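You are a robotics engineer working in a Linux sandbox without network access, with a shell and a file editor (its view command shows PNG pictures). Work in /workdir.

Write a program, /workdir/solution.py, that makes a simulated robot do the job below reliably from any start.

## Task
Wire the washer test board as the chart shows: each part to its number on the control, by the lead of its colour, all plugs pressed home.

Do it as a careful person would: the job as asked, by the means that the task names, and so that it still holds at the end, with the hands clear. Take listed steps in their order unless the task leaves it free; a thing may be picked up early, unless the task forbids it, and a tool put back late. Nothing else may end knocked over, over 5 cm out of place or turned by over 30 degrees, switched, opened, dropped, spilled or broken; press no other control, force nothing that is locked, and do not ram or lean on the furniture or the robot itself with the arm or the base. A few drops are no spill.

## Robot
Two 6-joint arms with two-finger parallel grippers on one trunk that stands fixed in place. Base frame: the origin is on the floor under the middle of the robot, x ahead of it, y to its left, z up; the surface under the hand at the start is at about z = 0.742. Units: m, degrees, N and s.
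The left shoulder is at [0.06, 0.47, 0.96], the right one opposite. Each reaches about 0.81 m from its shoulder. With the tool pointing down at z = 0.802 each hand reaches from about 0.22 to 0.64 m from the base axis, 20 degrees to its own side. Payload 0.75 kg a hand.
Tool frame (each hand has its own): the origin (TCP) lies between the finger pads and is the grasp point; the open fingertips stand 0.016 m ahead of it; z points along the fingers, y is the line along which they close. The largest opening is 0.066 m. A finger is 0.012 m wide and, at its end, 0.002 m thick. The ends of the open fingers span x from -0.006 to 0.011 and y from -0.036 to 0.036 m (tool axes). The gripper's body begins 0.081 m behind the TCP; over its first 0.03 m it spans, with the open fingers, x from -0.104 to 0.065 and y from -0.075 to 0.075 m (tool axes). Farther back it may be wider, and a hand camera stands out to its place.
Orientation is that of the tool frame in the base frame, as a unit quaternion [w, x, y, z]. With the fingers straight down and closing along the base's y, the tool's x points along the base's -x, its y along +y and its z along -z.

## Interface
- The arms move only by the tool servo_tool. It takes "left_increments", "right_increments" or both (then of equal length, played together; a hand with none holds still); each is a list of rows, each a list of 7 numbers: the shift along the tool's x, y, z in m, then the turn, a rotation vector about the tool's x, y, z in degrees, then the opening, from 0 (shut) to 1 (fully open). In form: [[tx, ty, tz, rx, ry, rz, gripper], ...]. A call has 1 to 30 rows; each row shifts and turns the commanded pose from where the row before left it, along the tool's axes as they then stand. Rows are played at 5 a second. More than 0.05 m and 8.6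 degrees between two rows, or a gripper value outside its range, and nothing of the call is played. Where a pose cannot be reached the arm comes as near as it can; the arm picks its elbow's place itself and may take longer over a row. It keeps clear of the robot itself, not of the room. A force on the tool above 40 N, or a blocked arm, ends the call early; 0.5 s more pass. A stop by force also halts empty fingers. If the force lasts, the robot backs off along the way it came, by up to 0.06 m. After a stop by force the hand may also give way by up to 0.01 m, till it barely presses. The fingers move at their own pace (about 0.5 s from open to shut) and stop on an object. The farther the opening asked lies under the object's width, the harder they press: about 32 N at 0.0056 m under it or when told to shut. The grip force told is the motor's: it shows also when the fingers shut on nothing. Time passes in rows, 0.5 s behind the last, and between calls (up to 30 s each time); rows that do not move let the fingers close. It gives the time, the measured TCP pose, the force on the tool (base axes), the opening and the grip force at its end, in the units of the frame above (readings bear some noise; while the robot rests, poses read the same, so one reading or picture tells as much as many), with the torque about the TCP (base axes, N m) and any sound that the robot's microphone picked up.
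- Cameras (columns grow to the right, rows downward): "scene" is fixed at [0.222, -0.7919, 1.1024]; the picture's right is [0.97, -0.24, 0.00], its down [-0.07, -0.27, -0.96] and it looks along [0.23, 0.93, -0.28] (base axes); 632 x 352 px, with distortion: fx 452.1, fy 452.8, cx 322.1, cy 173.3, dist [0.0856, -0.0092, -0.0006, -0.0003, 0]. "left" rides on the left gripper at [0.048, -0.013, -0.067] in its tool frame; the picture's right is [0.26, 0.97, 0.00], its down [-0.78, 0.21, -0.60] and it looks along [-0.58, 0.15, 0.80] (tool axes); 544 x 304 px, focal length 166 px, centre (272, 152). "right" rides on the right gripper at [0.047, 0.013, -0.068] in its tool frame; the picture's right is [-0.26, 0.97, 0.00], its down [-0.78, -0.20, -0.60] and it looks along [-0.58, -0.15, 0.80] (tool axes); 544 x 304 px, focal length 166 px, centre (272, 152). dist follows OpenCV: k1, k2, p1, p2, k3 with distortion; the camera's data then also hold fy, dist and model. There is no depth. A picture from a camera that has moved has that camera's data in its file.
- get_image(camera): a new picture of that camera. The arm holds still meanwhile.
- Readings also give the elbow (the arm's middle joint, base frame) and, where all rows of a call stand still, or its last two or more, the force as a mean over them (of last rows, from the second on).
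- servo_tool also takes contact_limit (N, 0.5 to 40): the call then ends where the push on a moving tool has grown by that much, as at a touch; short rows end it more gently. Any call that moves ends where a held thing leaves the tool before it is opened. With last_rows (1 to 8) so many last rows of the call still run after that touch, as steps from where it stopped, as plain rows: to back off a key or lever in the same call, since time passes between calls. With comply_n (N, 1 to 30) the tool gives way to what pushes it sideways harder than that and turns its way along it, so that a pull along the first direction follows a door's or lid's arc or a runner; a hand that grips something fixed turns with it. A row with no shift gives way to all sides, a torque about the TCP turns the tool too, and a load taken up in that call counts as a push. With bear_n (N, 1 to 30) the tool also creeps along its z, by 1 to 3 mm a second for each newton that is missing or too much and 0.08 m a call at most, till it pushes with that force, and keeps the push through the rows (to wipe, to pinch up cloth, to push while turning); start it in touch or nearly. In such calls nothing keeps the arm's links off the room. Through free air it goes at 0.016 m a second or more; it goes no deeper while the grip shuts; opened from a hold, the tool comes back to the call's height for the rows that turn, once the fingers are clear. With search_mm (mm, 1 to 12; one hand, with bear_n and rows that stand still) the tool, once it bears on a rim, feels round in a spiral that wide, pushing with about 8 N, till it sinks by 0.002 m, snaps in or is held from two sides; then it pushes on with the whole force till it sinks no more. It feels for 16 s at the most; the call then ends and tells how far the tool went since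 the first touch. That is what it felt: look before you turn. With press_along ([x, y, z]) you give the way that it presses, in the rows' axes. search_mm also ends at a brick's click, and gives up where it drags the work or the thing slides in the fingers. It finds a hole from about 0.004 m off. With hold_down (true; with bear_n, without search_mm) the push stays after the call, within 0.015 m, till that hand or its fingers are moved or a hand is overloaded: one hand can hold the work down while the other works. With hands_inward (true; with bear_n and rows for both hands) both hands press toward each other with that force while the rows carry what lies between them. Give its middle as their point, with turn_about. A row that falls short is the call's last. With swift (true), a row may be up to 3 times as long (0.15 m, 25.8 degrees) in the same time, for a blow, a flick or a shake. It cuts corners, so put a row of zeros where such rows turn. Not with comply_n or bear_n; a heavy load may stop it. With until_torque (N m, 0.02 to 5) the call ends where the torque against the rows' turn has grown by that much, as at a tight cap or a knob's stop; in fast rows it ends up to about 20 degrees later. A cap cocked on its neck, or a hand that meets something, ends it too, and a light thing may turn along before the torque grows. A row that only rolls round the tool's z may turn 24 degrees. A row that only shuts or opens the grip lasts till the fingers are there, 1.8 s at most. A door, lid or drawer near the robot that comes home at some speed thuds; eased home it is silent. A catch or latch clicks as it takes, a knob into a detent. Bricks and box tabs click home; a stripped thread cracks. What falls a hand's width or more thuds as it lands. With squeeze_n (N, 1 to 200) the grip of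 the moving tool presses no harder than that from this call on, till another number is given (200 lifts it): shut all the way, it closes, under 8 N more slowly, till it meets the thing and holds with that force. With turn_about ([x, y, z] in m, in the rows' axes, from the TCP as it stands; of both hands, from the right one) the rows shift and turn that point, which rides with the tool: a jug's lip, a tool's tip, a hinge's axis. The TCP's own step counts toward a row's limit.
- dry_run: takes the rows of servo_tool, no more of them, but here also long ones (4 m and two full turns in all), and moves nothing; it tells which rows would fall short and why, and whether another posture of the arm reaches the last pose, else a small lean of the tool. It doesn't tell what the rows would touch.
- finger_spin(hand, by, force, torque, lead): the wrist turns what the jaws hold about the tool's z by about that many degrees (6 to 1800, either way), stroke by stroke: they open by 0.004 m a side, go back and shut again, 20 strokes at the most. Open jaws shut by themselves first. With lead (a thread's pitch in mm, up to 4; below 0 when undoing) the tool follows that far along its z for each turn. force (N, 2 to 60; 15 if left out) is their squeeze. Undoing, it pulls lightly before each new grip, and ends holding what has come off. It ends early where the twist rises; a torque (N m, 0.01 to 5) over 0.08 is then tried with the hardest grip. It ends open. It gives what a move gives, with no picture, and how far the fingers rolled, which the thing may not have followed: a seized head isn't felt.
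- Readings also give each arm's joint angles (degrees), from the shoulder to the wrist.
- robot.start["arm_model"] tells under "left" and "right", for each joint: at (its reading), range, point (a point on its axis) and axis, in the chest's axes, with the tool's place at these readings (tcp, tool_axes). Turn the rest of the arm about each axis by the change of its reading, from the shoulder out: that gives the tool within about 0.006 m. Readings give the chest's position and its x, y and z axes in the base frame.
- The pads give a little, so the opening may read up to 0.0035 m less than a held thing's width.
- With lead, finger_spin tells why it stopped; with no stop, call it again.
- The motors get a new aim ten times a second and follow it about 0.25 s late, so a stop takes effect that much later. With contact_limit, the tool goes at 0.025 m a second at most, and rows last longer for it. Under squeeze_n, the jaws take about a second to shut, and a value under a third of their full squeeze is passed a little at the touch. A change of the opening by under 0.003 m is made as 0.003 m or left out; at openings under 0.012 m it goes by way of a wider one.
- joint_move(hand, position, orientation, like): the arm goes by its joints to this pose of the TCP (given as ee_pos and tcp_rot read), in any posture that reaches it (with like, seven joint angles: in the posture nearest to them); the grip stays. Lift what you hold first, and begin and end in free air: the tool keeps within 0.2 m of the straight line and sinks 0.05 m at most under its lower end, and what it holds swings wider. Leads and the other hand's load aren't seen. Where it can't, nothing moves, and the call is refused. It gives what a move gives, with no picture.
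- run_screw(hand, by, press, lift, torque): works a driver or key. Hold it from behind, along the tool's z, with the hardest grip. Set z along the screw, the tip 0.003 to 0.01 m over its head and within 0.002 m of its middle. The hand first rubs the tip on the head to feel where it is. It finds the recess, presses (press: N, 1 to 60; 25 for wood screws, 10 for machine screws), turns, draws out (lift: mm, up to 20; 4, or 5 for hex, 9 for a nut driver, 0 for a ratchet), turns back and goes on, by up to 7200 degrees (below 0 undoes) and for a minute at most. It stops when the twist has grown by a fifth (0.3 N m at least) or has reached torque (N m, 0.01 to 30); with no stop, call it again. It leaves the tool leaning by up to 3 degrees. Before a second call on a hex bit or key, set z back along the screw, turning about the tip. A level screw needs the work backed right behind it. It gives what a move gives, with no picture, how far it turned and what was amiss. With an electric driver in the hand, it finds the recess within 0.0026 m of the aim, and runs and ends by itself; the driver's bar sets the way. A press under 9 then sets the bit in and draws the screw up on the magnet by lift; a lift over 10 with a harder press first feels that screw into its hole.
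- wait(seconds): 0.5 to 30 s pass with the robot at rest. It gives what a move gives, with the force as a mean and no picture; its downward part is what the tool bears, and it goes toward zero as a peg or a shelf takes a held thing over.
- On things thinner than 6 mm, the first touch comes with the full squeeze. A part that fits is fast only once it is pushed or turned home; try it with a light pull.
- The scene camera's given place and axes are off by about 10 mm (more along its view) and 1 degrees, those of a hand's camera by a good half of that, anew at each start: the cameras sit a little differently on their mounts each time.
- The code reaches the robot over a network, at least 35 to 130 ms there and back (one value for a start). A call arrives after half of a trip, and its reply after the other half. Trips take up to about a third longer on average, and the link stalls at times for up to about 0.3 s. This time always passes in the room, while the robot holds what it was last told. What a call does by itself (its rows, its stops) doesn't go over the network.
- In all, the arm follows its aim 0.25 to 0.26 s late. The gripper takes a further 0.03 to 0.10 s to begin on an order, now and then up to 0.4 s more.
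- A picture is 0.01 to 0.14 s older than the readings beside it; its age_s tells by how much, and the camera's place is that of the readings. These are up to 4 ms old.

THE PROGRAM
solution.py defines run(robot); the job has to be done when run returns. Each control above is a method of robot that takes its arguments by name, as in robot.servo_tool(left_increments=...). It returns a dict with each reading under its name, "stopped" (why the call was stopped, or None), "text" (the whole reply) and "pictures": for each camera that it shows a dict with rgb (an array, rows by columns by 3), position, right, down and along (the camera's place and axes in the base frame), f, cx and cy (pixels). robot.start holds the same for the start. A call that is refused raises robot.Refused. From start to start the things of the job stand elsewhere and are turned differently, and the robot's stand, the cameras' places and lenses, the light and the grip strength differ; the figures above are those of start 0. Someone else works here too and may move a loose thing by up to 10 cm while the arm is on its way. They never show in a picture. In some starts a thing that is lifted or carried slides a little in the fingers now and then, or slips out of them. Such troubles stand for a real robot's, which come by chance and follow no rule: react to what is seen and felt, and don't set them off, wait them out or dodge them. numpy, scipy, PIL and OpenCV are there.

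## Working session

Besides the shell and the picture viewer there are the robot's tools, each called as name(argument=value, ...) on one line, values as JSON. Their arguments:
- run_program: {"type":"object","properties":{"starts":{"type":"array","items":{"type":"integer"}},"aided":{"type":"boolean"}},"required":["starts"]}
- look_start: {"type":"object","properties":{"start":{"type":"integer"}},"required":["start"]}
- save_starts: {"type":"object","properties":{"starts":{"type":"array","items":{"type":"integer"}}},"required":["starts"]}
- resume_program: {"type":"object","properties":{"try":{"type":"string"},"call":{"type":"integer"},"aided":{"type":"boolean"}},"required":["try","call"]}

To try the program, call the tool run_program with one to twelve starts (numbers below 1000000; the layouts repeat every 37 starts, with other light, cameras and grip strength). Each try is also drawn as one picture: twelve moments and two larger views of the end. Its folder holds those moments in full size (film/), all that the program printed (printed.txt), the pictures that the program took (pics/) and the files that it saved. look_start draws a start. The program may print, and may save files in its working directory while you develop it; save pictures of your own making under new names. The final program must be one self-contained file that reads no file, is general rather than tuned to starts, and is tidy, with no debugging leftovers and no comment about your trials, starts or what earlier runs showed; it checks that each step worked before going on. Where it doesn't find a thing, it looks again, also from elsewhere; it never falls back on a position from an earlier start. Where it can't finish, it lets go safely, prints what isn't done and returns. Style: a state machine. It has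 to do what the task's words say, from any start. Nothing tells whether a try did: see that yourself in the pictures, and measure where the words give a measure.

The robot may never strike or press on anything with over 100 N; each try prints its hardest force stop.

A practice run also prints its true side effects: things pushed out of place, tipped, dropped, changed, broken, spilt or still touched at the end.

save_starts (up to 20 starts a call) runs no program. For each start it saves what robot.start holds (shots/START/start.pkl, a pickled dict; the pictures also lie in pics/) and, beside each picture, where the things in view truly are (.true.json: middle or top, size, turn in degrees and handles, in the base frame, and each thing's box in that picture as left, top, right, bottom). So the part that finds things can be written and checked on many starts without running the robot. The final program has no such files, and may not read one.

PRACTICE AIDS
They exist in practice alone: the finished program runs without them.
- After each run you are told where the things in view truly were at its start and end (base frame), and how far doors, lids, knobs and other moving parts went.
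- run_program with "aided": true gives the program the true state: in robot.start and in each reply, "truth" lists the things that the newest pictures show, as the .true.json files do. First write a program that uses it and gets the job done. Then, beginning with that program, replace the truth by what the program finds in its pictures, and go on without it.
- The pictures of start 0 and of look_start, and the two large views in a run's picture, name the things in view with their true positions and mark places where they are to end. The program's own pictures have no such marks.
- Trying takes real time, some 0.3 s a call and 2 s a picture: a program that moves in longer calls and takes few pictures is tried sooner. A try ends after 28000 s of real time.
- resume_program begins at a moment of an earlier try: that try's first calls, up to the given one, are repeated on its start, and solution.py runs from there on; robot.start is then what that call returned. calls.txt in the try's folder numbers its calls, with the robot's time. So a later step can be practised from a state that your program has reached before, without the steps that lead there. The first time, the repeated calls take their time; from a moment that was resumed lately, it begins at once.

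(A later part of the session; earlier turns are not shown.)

run_program(starts=[0,3], aided=true)

```text
start 0: the program ran to its end; ended at 865 s after 367 calls; force stops 0; side effects: none; picture: runs/019_start0/film.png
truly, at the start (base frame, m): yellow lead middle [0.561, 0.438, 0.744]; yellow plug middle [0.516, 0.343, 0.748], turned 168.0 degrees; yellow plug middle [0.563, 0.333, 0.748], turned 168.0 degrees; red lead middle [0.433, -0.283, 0.744]; red plug middle [0.358, -0.209, 0.748], turned 32.0 degrees; red plug middle [0.398, -0.184, 0.748], turned 32.0 degrees; blue lead middle [0.28, 0.435, 0.744]; blue plug middle [0.279, 0.329, 0.748], turned -167.0 degrees; blue plug middle [0.326, 0.34, 0.748], turned -167.0 degrees; green lead middle [0.638, -0.256, 0.744]; green plug middle [0.548, -0.2, 0.748], turned 45.0 degrees; green plug middle [0.582, -0.166, 0.748], turned 45.0 degrees; black lead middle [0.385, 0.461, 0.744]; black plug middle [0.363, 0.357, 0.748], turned -179.0 degrees; black plug middle [0.411, 0.358, 0.748], turned -179.0 degrees
truly, at the end (base frame, m): yellow lead middle [0.561, 0.438, 0.744]; yellow plug middle [0.516, 0.343, 0.748], turned 168.0 degrees; red lead middle [0.442, 0.226, 0.789]; red plug middle [0.561, 0.276, 0.753], turned 76.0 degrees; red plug middle [0.386, 0.143, 0.799], turned -84.0 degrees; blue lead middle [0.28, 0.435, 0.744]; blue plug middle [0.279, 0.329, 0.748], turned -167.0 degrees; blue plug middle [0.326, 0.34, 0.748], turned -167.0 degrees; green lead middle [0.452, -0.086, 0.782]; green plug middle [0.399, 0.0, 0.799], turned 96.0 degrees; green plug middle [0.453, -0.133, 0.748], turned 16.0 degrees; black lead middle [0.385, 0.461, 0.744]; black plug middle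 [0.363, 0.357, 0.748], turned -179.0 degrees; black plug middle [0.411, 0.358, 0.748], turned -179.0 degrees
Not done: the yellow lead is not plugged into the coin drop.
Not done: the yellow lead is not plugged into control 2.
Not done: the red lead is not plugged into control 1.
Not done: the blue lead is not plugged into the water valve.
Not done: the blue lead is not plugged into control 4.
Not done: the green lead is not plugged into control 5.
Not done: the black lead is not plugged into the drain pump.
Not done: the black lead is not plugged into control 3.
real 1123 s, cpu 24 s, pics 101

start 3: the program ran to its end; ended at 843 s after 351 calls; force stops 0; side effects: none; picture: runs/019_start3/film.png
truly, at the start (base frame, m): yellow lead middle [0.576, 0.401, 0.734]; yellow plug middle [0.573, 0.295, 0.737], turned -168.0 degrees; yellow plug middle [0.62, 0.305, 0.737], turned -168.0 degrees; red lead middle [0.383, -0.333, 0.734]; red plug middle [0.369, -0.228, 0.737], turned -5.0 degrees; red plug middle [0.417, -0.233, 0.737], turned -5.0 degrees; blue lead middle [0.346, 0.418, 0.735]; blue plug middle [0.315, 0.323, 0.737], turned 179.0 degrees; blue plug middle [0.347, 0.309, 0.737], turned 170.0 degrees; green lead middle [0.474, -0.34, 0.734]; green plug middle [0.485, -0.234, 0.737], turned -19.0 degrees; green plug middle [0.53, -0.25, 0.737], turned -19.0 degrees; black lead middle [0.391, 0.416, 0.734]; black plug middle [0.422, 0.308, 0.737], turned -158.0 degrees; black plug middle [0.456, 0.342, 0.737], turned -156.0 degrees; wiring chart middle [0.744, 0.088, 0.864], turned -92.0 degrees
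truly, at the end (base frame, m): yellow lead middle [0.576, 0.401, 0.734]; yellow plug middle [0.573, 0.295, 0.737], turned -168.0 degrees; yellow plug middle [0.62, 0.305, 0.737], turned -168.0 degrees; red lead middle [0.472, 0.149, 0.802]; red plug middle [0.531, 0.144, 0.789], turned 88.0 degrees; red plug middle [0.396, 0.116, 0.789], turned -90.0 degrees; blue lead middle [0.346, 0.418, 0.735]; blue plug middle [0.315, 0.323, 0.737], turned 179.0 degrees; blue plug middle [0.347, 0.309, 0.737], turned 170.0 degrees; green lead middle [0.447, -0.057, 0.839]; green plug middle [0.525, -0.063, 0.789], turned -91.0 degrees; green plug middle [0.392, -0.027, 0.789], turned 88.0 degrees; black lead middle [0.39, 0.416, 0.734]; black plug middle [0.422, 0.308, 0.737], turned -158.0 degrees; black plug middle [0.453, 0.34, 0.737], turned -159.0 degrees
Not done: the yellow lead is not plugged into the coin drop.
Not done: the yellow lead is not plugged into control 2.
Not done: the blue lead is not plugged into the water valve.
Not done: the blue lead is not plugged into control 4.
Not done: the black lead is not plugged into the drain pump.
Not done: the black lead is not plugged into control 3.
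real 1109 s, cpu 23 s, pics 104
```

```bash
cd /workdir; grep -v survey runs/019_start3/trace.txt | cut -c1-210 | head -120
```

```text
7 t7 mount left 0.873 0.697
28 t43 mount right 0.865 0.752
45 t76 seen yellow [173 255 -39 71] [219 267 -39 67] [171 260 -40 31] [218 272 -37 35] [218 266 -38 67]
45 t76 seen red [-18.3 -272 -40 75] [30 -276 -39 77] [32 -280 -1.3 16.5] [-13.5 -275 -10.8 37] [-31 17.4 -6.8 38]
45 t76 seen blue [-54 263 -40 71] [-86 277 -40 63] [-87 284 -40 34] [-50 326 -45 21] [-29 -13.5 -9.4 39]
45 t76 seen green [98 -276 -40 75] [143 -290 -40 75] [144 -290 -40 74] [94 -280 -38 29] [98 -276 -39 76]
45 t76 seen black [54 300 -40 62] [21 265 -41 63] [-75 -162 -28 13.9] [-65 -25 -30 24] [-35 332 -13.4 24]
45 t76 ===== green (0, -72) right 30
49 t90 seen green [97 -276 -36 77] [143 -290 -41 72] [101 -284 -15.2 39] [142 -298 -1.8 46] [141 -298 0.0 47]
53 t108 pick right 0.742 0.256 [143 -291 -39] [57 -0.4 2.4] [-0.0 -82 0.0]
55 t109 pick right 0.774 0.228 [143 -290 -37] [57 -1.5 2.8] [-0.0 -82 -0.0]
59 t113 shut right 16.8 [1.7 0.5 -3.5 0.2 -83 0.1]
61 t115 held right 0.578 43.6 [2.3 0.0 1.3 0.1 -6.7 0.1] [-1.1 -0.0 -4.6 -0.1 -76 0.0]
61 t115 meet 1.34 [-12.4 -108 469] [0.7 0.6 0.4] 0.0581 [47 1.1 68 13.5 57 115] [44 23 69 105 56 40] [32 4.7 88 89 62 51]
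66 t132 held left right 0.614 114 [-4.4 -0.1 0.5 0.0 5.7 -0.0] [3.7 0.1 -4.8 -0.1 -82 0.0]
70 t137 shut left 16.8 [0.7 0.3 10.4 -166 -0.3 -69]
75 t142 held left right 0.681 91.4 [-0.2 0.0 -1.8 0.1 0.6 -0.2] [0.7 -0.0 12.2 166 0.3 70]
78 t146 shut right 16.8 [0.3 1.3 -2.7 -0.1 -30 -0.0]
82 t149 held left right 0.711 98.6 [-0.4 -0.1 0.7 -0.1 1.2 -0.2] [0.8 0.1 -3.4 0.2 -31 0.2]
91 t192 held right 0.603 36.6 [-1.3 0.0 0.8 -0.2 1.9 -0.1] [2.2 0.1 -4.1 0.4 -33 0.2]
91 t192 board [0.6 0.2 0.9 -0.0 0.1 0.0]
94 t195 hover [-0.6 -0.6 -4.5 -0.1 -0.1 -0.0] [65 42 81 -43 49 89]
95 t212 pressed False [-0.1 -0.1 4.0 -1.3 -1.5 -0.9] [-2.1 -3.7 11.4]
97 t214 STOP stopped in row 1 (right hand): the force on the tool changed by as much as was asked; the commanded pose now lies on the row's line, as far along as the tool got
99 t215 held right 0.648 39.4 [-0.3 0.0 0.3 -0.1 3.1 -0.1] [2.8 0.1 -4.3 0.5 -36 0.2]
99 t215 board [-0.4 0.2 -0.7 0.1 0.2 0.1]
102 t218 hover [-0.6 -0.2 -4.5 -0.1 -0.3 0.1] [66 42 82 -48 49 94]
103 t224 STOP stopped in row 3 (right hand): it sank and bears again, or is held from two sides; the commanded pose is now the measured one
103 t224 pressed True [-0.9 0.6 7.8 -0.1 -1.5 0.1] [0.0 -1.2 1.6]
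106 t227 ===== green (134.7, -104) right 30
111 t239 seen green [111 -285 -34 78] [112 -287 -24 67] [106 -266 -23 15.3] [110 -288 1.1 -3.4] [87 -232 -27 13.5]
113 t243 pick right 0.829 0.129 [111 -285 -32] [-0.8 -55 -15.9] [-64 -64 -73]
115 t244 pick right 0.815 0.157 [112 -286 -30] [-2.2 -56 -10.3] [-64 -64 -73]
120 t249 shut right 11 [-0.2 -1.6 -4.1 -64 -64 -73]
122 t251 held right 0.623 43.9 [0.1 -1.0 -0.0 -8.2 0.1 0.7] [-0.1 -0.1 -4.1 -58 -58 -76]
122 t251 meet 2.2 [-6.9 -8.2 216] [-0.9 -0.3 0.5] 0.196 [42 31 93 100 57 112] [31 32 91 89 77 115] [74 32 97 -117 59 -61]
132 t296 held left right 0.647 93.2 [0.0 4.3 -0.1 -1.1 0.1 0.2] [-0.1 -4.3 -4.1 -57 -57 -77]
135 t300 shut left 10.8 [-0.4 0.1 10.2 101 -101 42]
142 t320 held left right 0.608 73.9 [-0.0 0.2 -0.7 -0.1 -0.1 -0.1] [0.0 -0.1 10.9 101 -101 42]
145 t324 shut right 16.8 [-0.4 0.4 -3.0 46 0.1 174]
149 t327 held left right 0.551 77.8 [-0.6 0.1 0.9 0.1 1.0 -0.2] [1.1 -0.1 -3.8 -0.0 -31 0.3]
158 t374 held right 0.615 38.6 [1.1 -0.0 -1.1 0.0 3.8 -0.1] [0.1 -0.0 -2.8 -0.0 -35 0.3]
158 t374 board [-0.8 -0.6 -0.4 0.1 -0.3 0.2]
163 t378 hover [0.9 0.1 -4.6 0.2 0.1 0.1] [51 50 66 -40 47 72]
164 t397 pressed False [-2.0 -1.9 -0.6 -1.6 -2.3 -1.1] [-2.4 -1.7 9.0]
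166 t398 STOP stopped in row 1 (right hand): the force on the tool changed by as much as was asked; the commanded pose now lies on the row's line, as far along as the tool got
168 t399 held right 0.654 40.4 [0.0 -0.0 -0.0 0.0 5.8 -0.0] [0.4 -0.0 -2.7 -0.1 -40 0.4]
168 t399 board None
172 t403 hover [-0.6 -0.2 -4.8 0.0 -0.4 0.1] [52 49 71 -51 43 83]
173 t412 STOP stopped in row 3 (right hand): it sank and bears again, or is held from two sides; the commanded pose is now the measured one
173 t412 pressed True [1.2 0.2 7.4 -0.5 -2.9 0.2] [-1.6 -1.0 1.7]
176 t415 ===== red (0, 72) left 27.5
181 t426 seen red [-18.4 -273 -36 80] [30 -276 -38 77] [-18.4 -273 -34 80] [-12.1 -278 -11.6 40] [30 -280 -34 35]
183 t429 pick right 0.79 0.181 [29 -276 -38] [57 2.1 4.8] [-143 -0.0 110]
185 t430 pick right 0.813 0.081 [29 -276 -34] [57 1.5 6.0] [-150 -0.0 100]
189 t434 shut right 16.8 [1.6 -0.1 10.2 150 0.0 -100]
191 t436 held right 0.743 41.2 [-0.3 0.0 -0.1 -0.3 1.3 0.0] [-1.5 -0.1 10.2 0.3 111 0.3]
191 t436 meet 1.28 [-38 -130 458] [0.0 1.0 0.2] 0.0615 [28 9.0 80 83 78 -9.4] [76 21 73 -110 48 8.8]
197 t460 held left right 0.625 88.5 [1.3 0.3 0.1 -0.4 -2.4 0.3] [-2.4 -0.4 10.3 0.8 114 0.5]
202 t466 shut left 16.8 [0.0 0.6 -2.2 -0.1 -27 -0.3]
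206 t469 held left right 0.572 79.6 [-2.7 -0.1 1.6 -0.1 1.8 0.0] [2.8 0.1 -3.7 0.1 -29 -0.1]
214 t506 held left 0.417 22.7 [-1.3 -0.0 1.1 -0.0 -0.5 0.0] [4.0 0.1 -4.8 0.1 -29 -0.1]
214 t506 board [-0.1 -0.8 0.5 -0.0 0.1 -0.1]
218 t509 hover [-0.1 0.4 -4.1 -0.1 -0.1 0.1] [56 30 101 -42 40 82]
219 t528 pressed False [0.4 -2.8 0.9 1.4 -1.9 -0.0] [3.3 3.1 13.2]
221 t529 STOP stopped in row 1 (left hand): the force on the tool changed by as much as was asked; the commanded pose now lies on the row's line, as far along as the tool got
223 t531 held left 0.414 22.4 [-0.6 -0.0 0.3 0.1 0.6 -0.0] [4.7 0.2 -5.0 0.0 -29 -0.1]
223 t531 board [0.0 -0.2 -0.4 0.1 -0.1 -0.1]
227 t534 hover [0.5 -0.1 -3.8 0.0 0.1 -0.0] [57 30 101 -43 40 83]
228 t552 pressed False [-0.5 -0.6 1.7 1.0 -1.2 0.2] [1.9 1.9 8.4]
230 t553 STOP stopped in row 1 (left hand): the force on the tool changed by as much as was asked; the commanded pose now lies on the row's line, as far along as the tool got
232 t555 held left 0.414 22.3 [-0.4 -0.0 0.1 0.1 0.2 -0.0] [5.1 0.2 -5.2 -0.1 -30 -0.0]
232 t555 board [0.0 0.1 -0.2 0.1 -0.1 -0.0]
236 t558 hover [-0.1 -0.9 -4.5 0.2 0.0 0.1] [57 30 101 -43 40 83]
237 t572 STOP stopped in row 3 (left hand): it sank and bears again, or is held from two sides; the commanded pose is now the measured one
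237 t572 pressed False [8.9 4.9 13.4 0.7 -0.3 0.1] [0.3 1.5 0.6]
243 t587 ===== red (0, 72) left 27.5
247 t593 seen red [87 286 -35 78] [171 202 -34 76] [168 204 -29 72] [166 198 -36 39] [90 287 4.1 24]
249 t595 pick left 0.792 0.103 [86 286 -36] [57 -0.4 -6.0] [-0.0 -82 -0.0]
251 t597 pick left 0.788 0.0791 [86 286 -37] [57 1.5 -1.3] [-0.0 -82 -0.0]
255 t602 shut left 16.8 [2.2 -0.4 -2.5 -0.1 -82 0.2]
257 t603 held left 0.622 51.5 [1.3 -0.0 -0.6 -0.1 -3.7 -0.2] [0.8 0.0 -1.9 0.3 -79 0.1]
257 t603 meet 1.64 [-13.8 27 453] [0.6 -0.7 0.3] 0.061 [50 -1.1 74 -0.2 53 115] [45 25 70 108 56 24] [29 7.0 86 86 68 40]
263 t627 held left right 0.588 110 [-4.3 -0.0 0.3 -0.2 6.8 0.1] [5.3 0.1 -1.6 0.4 -85 -0.1]
266 t631 shut right 16.8 [-0.3 -0.1 9.8 -166 -0.2 -69]
271 t637 held left right 0.711 102 [1.4 0.1 -1.7 -0.2 1.1 0.1] [-1.9 -0.1 11.5 -166 0.2 -70]
275 t642 shut left 16.8 [-0.3 -0.3 -3.3 0.1 -28 0.1]
279 t644 held left right 0.759 103 [0.0 -0.3 -0.0 0.0 1.4 0.1] [-0.2 0.3 -3.3 -0.1 -29 -0.1]
287 t685 held left 0.636 37.6 [0.7 -0.1 -0.3 -0.1 -0.3 -0.0] [-1.0 0.4 -3.0 0.1 -29 -0.1]
287 t685 board [-0.1 -0.3 0.4 -0.0 0.0 -0.1]
291 t688 hover [-0.9 -0.1 -4.0 0.2 0.1 -0.3] [56 31 100 -41 40 81]
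292 t701 STOP stopped in row 3 (left hand): it sank and bears again, or is held from two sides; the commanded pose is now the measured one
292 t701 pressed True [1.1 -0.7 6.1 1.8 -2.7 -0.1] [0.6 1.0 0.3]
295 t703 ===== red (134.7, 104) left 27.5
300 t715 seen red [117 214 -34 64] [117 210 -39 66] [114 217 -18.3 30] [112 212 -27 35] [114 225 -2.5 8.9]
302 t721 pick left 0.743 2.85 [118 212 -36] [44 36 -5.1] [13.1 -74 17.0]
304 t725 pick left 0.77 2.83 [117 212 -33] [41 37 -13.1] [15.7 -89 15.7]
309 t735 shut left 16.8 [3.5 0.9 -3.2 15.8 -89 15.3]
311 t736 held left 0.567 54 [2.5 -0.1 2.3 0.0 1.6 -0.2] [1.3 0.1 -5.4 0.1 -92 0.2]
311 t736 meet 2.33 [15.5 -16.6 211] [0.1 -1.0 0.1] 0.202 [66 24 109 -124 56 -126] [36 45 74 94 77 -24] [34 30 104 118 67 -47]
319 t768 held left right 0.584 116 [-3.3 -0.1 -1.2 0.2 6.9 -0.1] [5.1 0.2 -3.6 -0.0 -99 0.5]
322 t773 shut right 17 [0.8 0.2 10.1 -166 -0.6 -69]
329 t790 held left right 0.686 96.8 [0.1 -0.1 -1.7 -0.0 1.1 -0.0] [0.4 0.1 11.9 -166 -0.0 -70]
332 t794 shut left 16.8 [0.8 0.6 -2.5 0.2 -27 0.0]
336 t796 held left right 0.754 109 [-0.2 -0.2 0.2 0.1 1.6 -0.0] [1.1 0.2 -2.7 -0.1 -29 0.0]
342 t822 held left 0.551 30.5 [0.2 -0.0 0.3 0.1 -1.0 0.0] [0.8 0.2 -3.0 -0.3 -28 0.1]
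342 t822 board [-0.5 -0.1 0.7 -0.1 -0.2 0.0]
346 t825 hover [-0.0 -0.4 -4.7 0.2 0.0 -0.2] [41 42 78 -29 43 55]
347 t834 STOP stopped in row 3 (left hand): it sank and bears again, or is held from two sides; the commanded pose is now the measured one
347 t834 pressed True [0.3 -0.6 7.2 0.6 -2.2 0.1] [0.0 -1.0 3.8]
```

View /workdir/runs/019_start3/film.png

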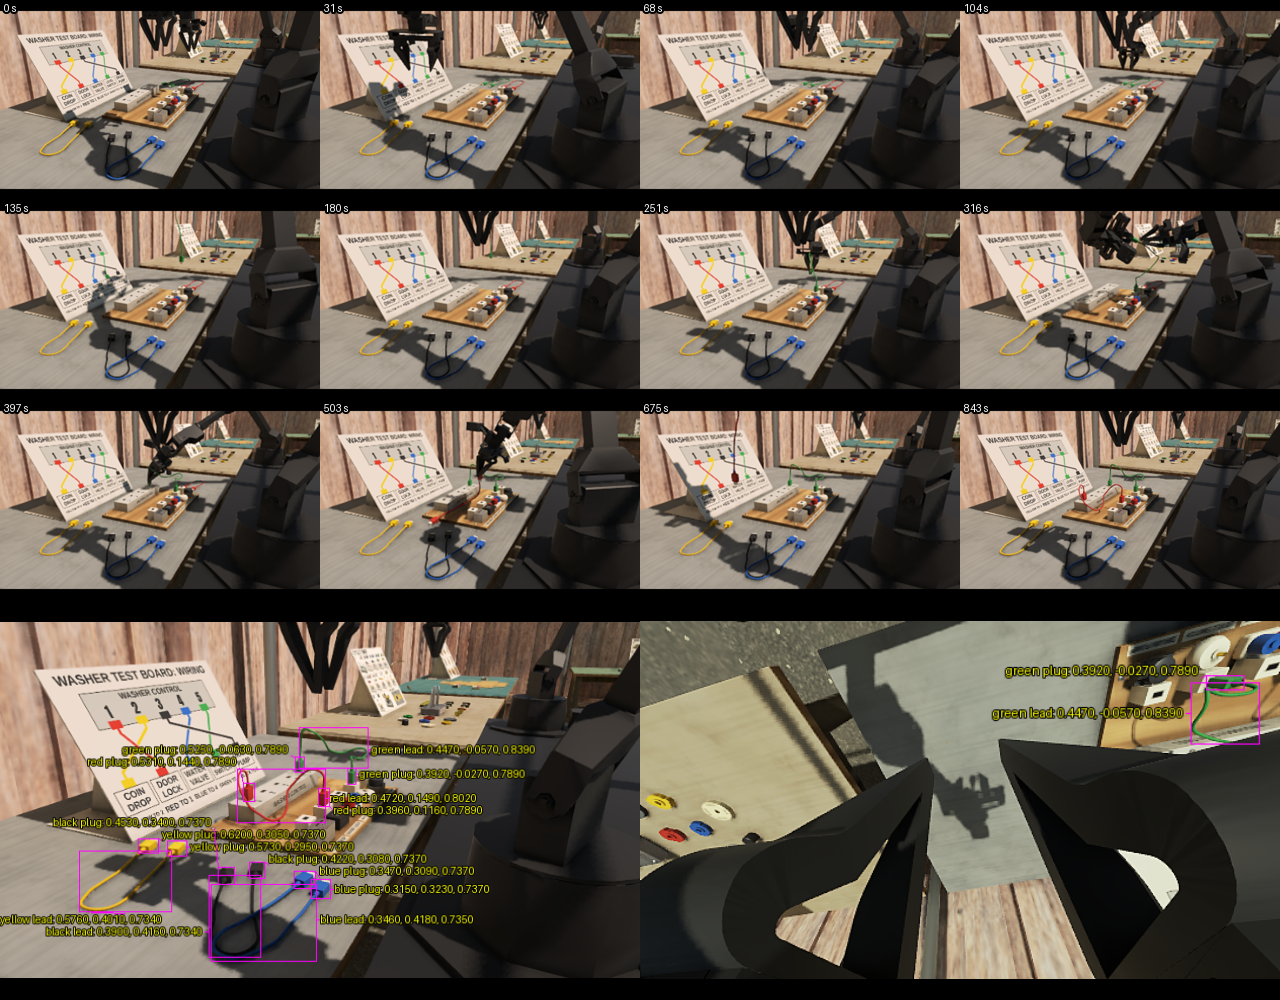

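```bash
cd /workdir && ls && wc -l src/*.py && cat runs/019_start0/trace.txt | cut -c1-220
```

```text
dev
pics
runs
shots
solution.py
src
start0
view
   91 src/10_geometry.py
   67 src/15_kinematics.py
  139 src/20_edges.py
   89 src/30_camera.py
   61 src/40_board.py
   59 src/45_rig.py
  108 src/50_arms.py
  117 src/60_plugs.py
  130 src/70_planner.py
  315 src/80_job.py
 1176 total
7 t7 mount left 0.889 0.663
9 t10 survey left True [38 24 79 5.4 79 70]
11 t13 survey left True [53 15.9 101 -24 47 56]
13 t17 survey left True [38 31 65 0.2 84 -28]
15 t22 survey left True [21 -8.2 131 91 49 -17.8]
17 t25 survey left True [3.3 14.8 95 59 89 26]
19 t31 survey left True [17.6 22 84 4.9 71 -60]
21 t32 survey left True [22 5.7 109 0.4 64 -69]
23 t35 survey left True [34 -4.1 119 0.2 64 -23]
28 t42 mount right 0.92 0.731
30 t44 survey right True [48 42 48 6.1 85 77]
32 t48 survey right True [60 38 64 -16.8 61 48]
34 t51 survey right True [49 46 41 1.5 80 -22]
36 t56 survey right True [36 12.0 105 90 46 -8.4]
38 t59 survey right True [21 32 68 62 85 43]
40 t65 survey right True [32 43 48 4.3 80 -53]
42 t67 survey right True [36 27 77 1.3 76 -63]
44 t70 survey right True [45 17.4 90 1.1 74 -19.6]
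45 t73 seen yellow [148 258 -40 69] [194 245 -41 67] [195 245 -41 67] [150 262 -43 36] [184 247 -13.8 36]
45 t73 seen red [-61 -276 -40 72] [-17.8 -254 -40 74] [-58 -278 -40 32] [-29 13.5 -6.1 36] [-64 -277 3.2 25]
45 t73 seen blue [-42 272 -39 70] [-89 266 -39 66] [-89 266 -39 65] [-31 276 -13.0 13.9] [-30 -15.4 -5.2 39]
45 t73 seen green [129 -285 -40 74] [168 -255 -41 75] [132 -294 -36 32] [166 -262 -35 20] [169 -261 -37 28]
45 t73 seen black [45 284 -40 64] [-2.7 285 -40 65] [-75 -150 -44 35] [-3.9 357 -34 36] [-73 -9.2 -29 39]
45 t73 ===== green (0, -72) right 30
49 t87 seen green [129 -285 -38 77] [167 -255 -38 74] [168 -254 -40 74] [163 -258 -23 51] [197 -386 -23 -0.4]
52 t98 pick right 0.778 0.576 [130 -285 -42] [57 0.9 -1.3] [-3.6 -82 -4.1]
54 t99 pick right 0.788 0.426 [130 -285 -34] [57 1.5 -0.9] [-3.6 -82 -4.1]
59 t104 shut right 16.9 [2.2 1.7 -3.6 -4.0 -83 -4.5]
61 t106 held right 0.5 42.7 [-1.2 0.0 -0.3 0.2 -3.2 0.3] [3.1 -0.0 -3.5 -0.4 -79 -0.1]
61 t106 meet 1.4 [-32 -139 464] [0.6 0.7 0.3] 0.061 [51 -1.5 70 -0.1 58 120] [44 23 70 111 56 26] [29 3.6 84 84 65 49]
66 t122 held left right 0.51 94.5 [-4.8 0.0 -0.0 0.1 5.9 0.5] [8.2 -0.1 -2.7 -0.8 -85 -0.4]
69 t126 shut left 16.9 [-0.4 -0.7 10.3 166 0.0 69]
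74 t133 held left right 0.712 100 [-0.9 0.0 -0.0 -0.1 6.4 0.3] [-0.7 -0.0 10.3 162 -0.4 78]
76 t136 shut right 16.9 [0.7 -0.7 -2.4 0.0 -30 0.0]
80 t138 held left right 0.708 99.5 [-1.8 -0.1 0.2 -0.2 1.6 0.0] [2.6 0.1 -2.6 0.2 -32 -0.1]
88 t177 held right 0.616 33.1 [-0.0 -0.0 0.2 -0.0 -1.7 0.0] [2.5 0.2 -2.8 0.2 -30 -0.1]
88 t177 board [0.1 0.1 0.5 0.1 0.2 -0.0]
95 t182 hover [0.5 -1.1 -3.6 0.3 0.2 0.1] [62 44 73 -31 52 76]
96 t189 STOP stopped in row 3 (right hand): it sank and bears again, or is held from two sides; the commanded pose is now the measured one
96 t189 pressed True [-2.8 0.6 9.6 -0.5 -0.8 -0.5] [-2.6 -3.3 2.5]
99 t192 ===== green (134.7, -104) right 37.5
104 t202 seen green [75 -294 -35 78] [66 -295 -15.9 33] [74 -289 -32 37] [73 -297 7.5 38] [21 -167 -13.4 20]
106 t205 pick right 0.789 0.13 [75 -294 -37] [56 -3.5 -12.8] [0.0 -82 -0.0]
108 t206 pick right 0.792 0.143 [75 -295 -33] [55 -5.2 -15.4] [-0.0 -82 -0.0]
112 t210 shut right 16.9 [1.1 -0.4 -3.4 -0.1 -83 -0.2]
114 t212 held right 0.628 53.2 [0.9 0.2 0.6 -0.1 -8.8 0.2] [-0.4 -0.2 -3.9 -0.1 -74 -0.2]
114 t212 meet 2.11 [65 -99 217] [0.7 0.3 0.6] 0.199 [33 27 81 67 49 72] [35 36 89 118 59 28] [28 42 81 107 76 38]
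122 t244 held left right 0.587 104 [-4.4 0.1 -1.3 0.2 6.4 -0.1] [4.2 -0.3 -2.2 -0.2 -80 -0.1]
125 t253 shut left 21.1 [-0.7 -0.1 9.2 166 0.1 68]
133 t279 ===== green (134.7, -104) right 37.5
137 t284 seen green [102 -283 -31 71] [101 -284 -25 69] [111 -281 -34 33] [131 -255 -21 38] [103 -287 -7.8 28]
139 t286 pick right 0.239 0.175 [101 -280 -32] [-8.0 -53 -19.1] [-58 -58 -76]
139 t286 ===== green (134.7, -104) right 37.5
143 t290 seen green [102 -283 -31 73] [101 -284 -26 72] [106 -284 -32 28] [101 -285 -14.4 58] [117 -282 -23 27]
145 t292 pick right 0.743 0.184 [102 -283 -31] [54 -2.6 -17.6] [-0.0 -75 -0.0]
147 t293 pick right 0.702 0.183 [103 -283 -32] [53 -6.6 -22] [-0.0 -75 -0.0]
151 t298 shut right 11 [1.2 -0.6 -2.9 0.1 -75 0.4]
153 t299 held right 0.29 22.9 [3.4 -0.2 0.3 0.3 -2.2 0.1] [-2.3 0.2 -3.1 -0.3 -73 0.1]
153 t299 meet 1.71 [78 -96 217] [0.8 0.2 0.6] 0.204 [34 30 73 57 52 88] [33 40 84 117 63 36] [29 41 80 107 72 45]
160 t325 held left right 0.407 69.8 [-2.9 -0.0 -0.0 -0.3 1.2 0.1] [4.2 0.0 -2.8 0.1 -77 -0.3]
163 t329 shut left 10.8 [-0.2 -0.2 9.3 -166 0.0 -69]
168 t334 held left right 0.46 53.6 [3.0 -0.4 1.1 -0.2 0.6 0.2] [-3.3 0.3 8.2 -166 0.4 -70]
171 t337 shut right 11 [-0.3 0.4 -3.6 -0.1 -37 0.1]
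175 t340 held left right 0.444 62.7 [-1.3 -0.7 0.8 0.2 3.6 -0.2] [1.3 0.7 -4.3 -0.1 -41 0.2]
182 t372 held right 0.422 22.9 [0.1 0.1 -0.1 0.0 1.8 0.0] [1.4 0.5 -4.2 -0.1 -43 0.2]
182 t372 board [-0.6 -0.3 1.0 0.2 0.1 0.2]
185 t374 hover [-0.1 -0.3 -5.5 -0.2 -0.2 -0.2] [52 53 60 -44 45 76]
186 t392 pressed False [-2.3 0.7 3.3 -1.4 -2.0 -1.1] [8.6 9.3 6.5]
188 t393 STOP stopped in row 1 (right hand): the force on the tool changed by as much as was asked; the commanded pose now lies on the row's line, as far along as the tool got
190 t395 held right 0.454 23.8 [0.8 -0.3 -1.7 0.3 2.5 -0.1] [0.7 0.9 -2.5 -0.4 -45 0.4]
190 t395 board [-0.5 -0.1 1.1 0.2 0.1 0.1]
195 t398 hover [-0.3 -0.1 -4.7 -0.0 0.1 0.3] [53 53 61 -48 44 80]
196 t416 pressed False [-0.4 13.2 3.4 -1.4 -2.3 1.0] [-0.4 -1.2 8.9]
198 t417 STOP stopped in row 1 (right hand): the force on the tool changed by as much as was asked; the commanded pose now lies on the row's line, as far along as the tool got
200 t418 held right 0.42 20.6 [-0.0 -0.3 -2.4 0.3 0.6 0.0] [0.7 1.2 -0.1 -0.7 -46 0.5]
200 t418 board [-0.5 -0.3 1.1 0.2 0.2 0.2]
204 t421 hover [-0.8 0.3 -4.8 -0.0 -0.4 0.1] [53 53 62 -51 43 83]
205 t439 pressed False [-1.0 2.8 2.4 -0.5 -1.8 0.2] [2.4 2.7 9.6]
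207 t440 STOP stopped in row 1 (right hand): the force on the tool changed by as much as was asked; the commanded pose now lies on the row's line, as far along as the tool got
212 t456 ===== red (0, 72) left 30
216 t464 seen red [-60 -277 -38 80] [-17.8 -255 -38 76] [-23 -265 -8.9 18.0] [-58 -282 -32 33] [-18.0 -254 -38 75]
218 t470 pick right 0.773 0.145 [-18.0 -254 -38] [57 5.0 4.5] [-150 -0.0 100]
220 t471 pick right 0.831 0.21 [-18.6 -256 -32] [56 8.1 5.8] [-150 -0.0 100]
224 t475 shut right 16.9 [1.1 -0.7 9.5 150 0.3 -100]
226 t476 held right 0.617 34.9 [1.3 0.2 -1.1 -0.2 -1.0 -0.3] [-2.2 -0.2 10.6 -0.1 114 0.4]
226 t476 meet 1.35 [-20 -133 481] [0.5 -0.4 0.7] 0.061 [29 6.4 85 103 69 -122] [43 28 64 117 60 44]
232 t500 held left right 0.544 79 [1.3 0.1 -0.0 -0.2 0.7 0.2] [-3.7 -0.3 10.6 0.3 113 0.4]
234 t503 shut left 16.9 [-0.2 -0.4 -3.8 -0.1 -30 -0.2]
238 t505 held left right 0.576 78.4 [3.4 -0.0 -0.2 -0.3 6.8 -0.1] [-3.2 0.0 -4.0 0.4 -37 0.1]
248 t555 held left 0.703 48.2 [1.2 -0.2 -1.1 0.0 5.6 -0.2] [-4.1 0.2 -3.2 0.4 -43 0.3]
248 t555 board [0.1 0.2 -0.1 0.0 0.2 -0.0]
252 t559 hover [-0.1 -0.2 -4.6 0.2 -0.1 0.2] [61 27 113 -66 41 116]
253 t573 STOP stopped in row 3 (left hand): it sank and bears again, or is held from two sides; the commanded pose is now the measured one
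253 t573 pressed True [0.7 -0.4 7.1 1.5 -3.5 -0.2] [-0.5 0.1 1.3]
256 t575 ===== red (134.7, 104) left 25
261 t590 seen red [88 294 -39 75] [83 293 -34 21] [70 301 13.1 29] [80 296 -15.0 27] [39 238 -40 -6.4]
263 t593 pick left 0.781 0.429 [88 294 -38] [57 1.1 0.0] [3.6 -82 4.1]
265 t594 pick left 0.78 0.396 [89 295 -33] [57 0.5 2.3] [3.6 -82 4.1]
269 t598 shut left 16.9 [2.8 1.5 -2.7 3.6 -82 4.3]
271 t600 held left 0.555 43.1 [1.7 -0.0 0.2 0.0 -5.5 -0.3] [1.0 0.0 -3.1 0.2 -77 0.2]
271 t600 meet 2.94 [-13.2 -19.5 213] [0.1 1.0 0.1] 0.205 [29 29 99 96 78 131] [39 38 83 103 68 139] [74 30 108 -112 82 -132]
282 t651 held left right 0.54 71.5 [-2.6 0.0 -1.2 0.0 -7.7 -0.2] [3.2 0.0 -2.3 0.4 -69 0.4]
285 t655 shut right 17.2 [-0.8 0.5 9.5 -166 0.1 -68]
293 t678 held left right 0.584 77.7 [-3.6 -0.1 -1.3 -0.6 -0.6 0.3] [3.0 -0.1 10.7 -166 0.8 -68]
305 t688 shut left 0 [-1.5 6.7 -26 -44 0.8 -174]
307 t691 STOP stopped in row 2 (right hand): the held thing left the tool; the commanded pose is now the measured one
316 t739 ===== red (134.7, 104) left 25
321 t749 seen red [-4.1 73 -42 40] [-5.2 102 -29 53] [-33 178 -25 40] [-4.0 74 -41 39] [-8.1 199 13.2 22]
323 t753 pick left 0.0591 3.15 [-9.2 107 -27] [41 -4.7 -39] [7.9 -60 13.6]
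323 t753 ===== red (134.7, 104) left 25
327 t756 seen red [-149 59 -36 71] [-146 61 -30 66] [2.1 70 7.4 56] [-30 18.1 -8.7 41] [-33 26 9.4 42]
330 t767 pick left 0.742 0.323 [-151 58 -38] [57 2.8 8.2] [-0.0 -82 0.0]
332 t768 pick left 0.716 0.24 [-150 58 -35] [56 7.3 8.8] [0.0 -82 0.0]
336 t772 shut left 16.9 [2.3 0.2 -2.7 -0.4 -82 -0.1]
338 t774 held left 0.702 68.5 [1.4 -0.2 1.3 0.2 -7.5 -0.3] [0.4 0.2 -4.2 0.1 -75 0.3]
338 t774 meet 2.6 [26 23 228] [0.5 0.8 0.4] 0.205 [24 28 81 67 84 126] [45 40 81 127 57 95] [28 20 122 129 71 77]
345 t800 held left right 0.66 123 [0.5 -0.3 -0.1 0.0 -0.7 -0.1] [-0.2 0.5 -4.1 0.1 -74 0.5]
347 t802 shut right 16.9 [0.2 0.1 9.3 166 0.0 69]
352 t808 held left right 0.45 59.9 [-0.2 0.2 2.1 -0.0 4.5 0.0] [-0.2 -0.2 7.2 -163 0.0 -75]
355 t816 shut left 21.1 [0.9 -0.8 -3.0 0.0 -25 -0.1]
```

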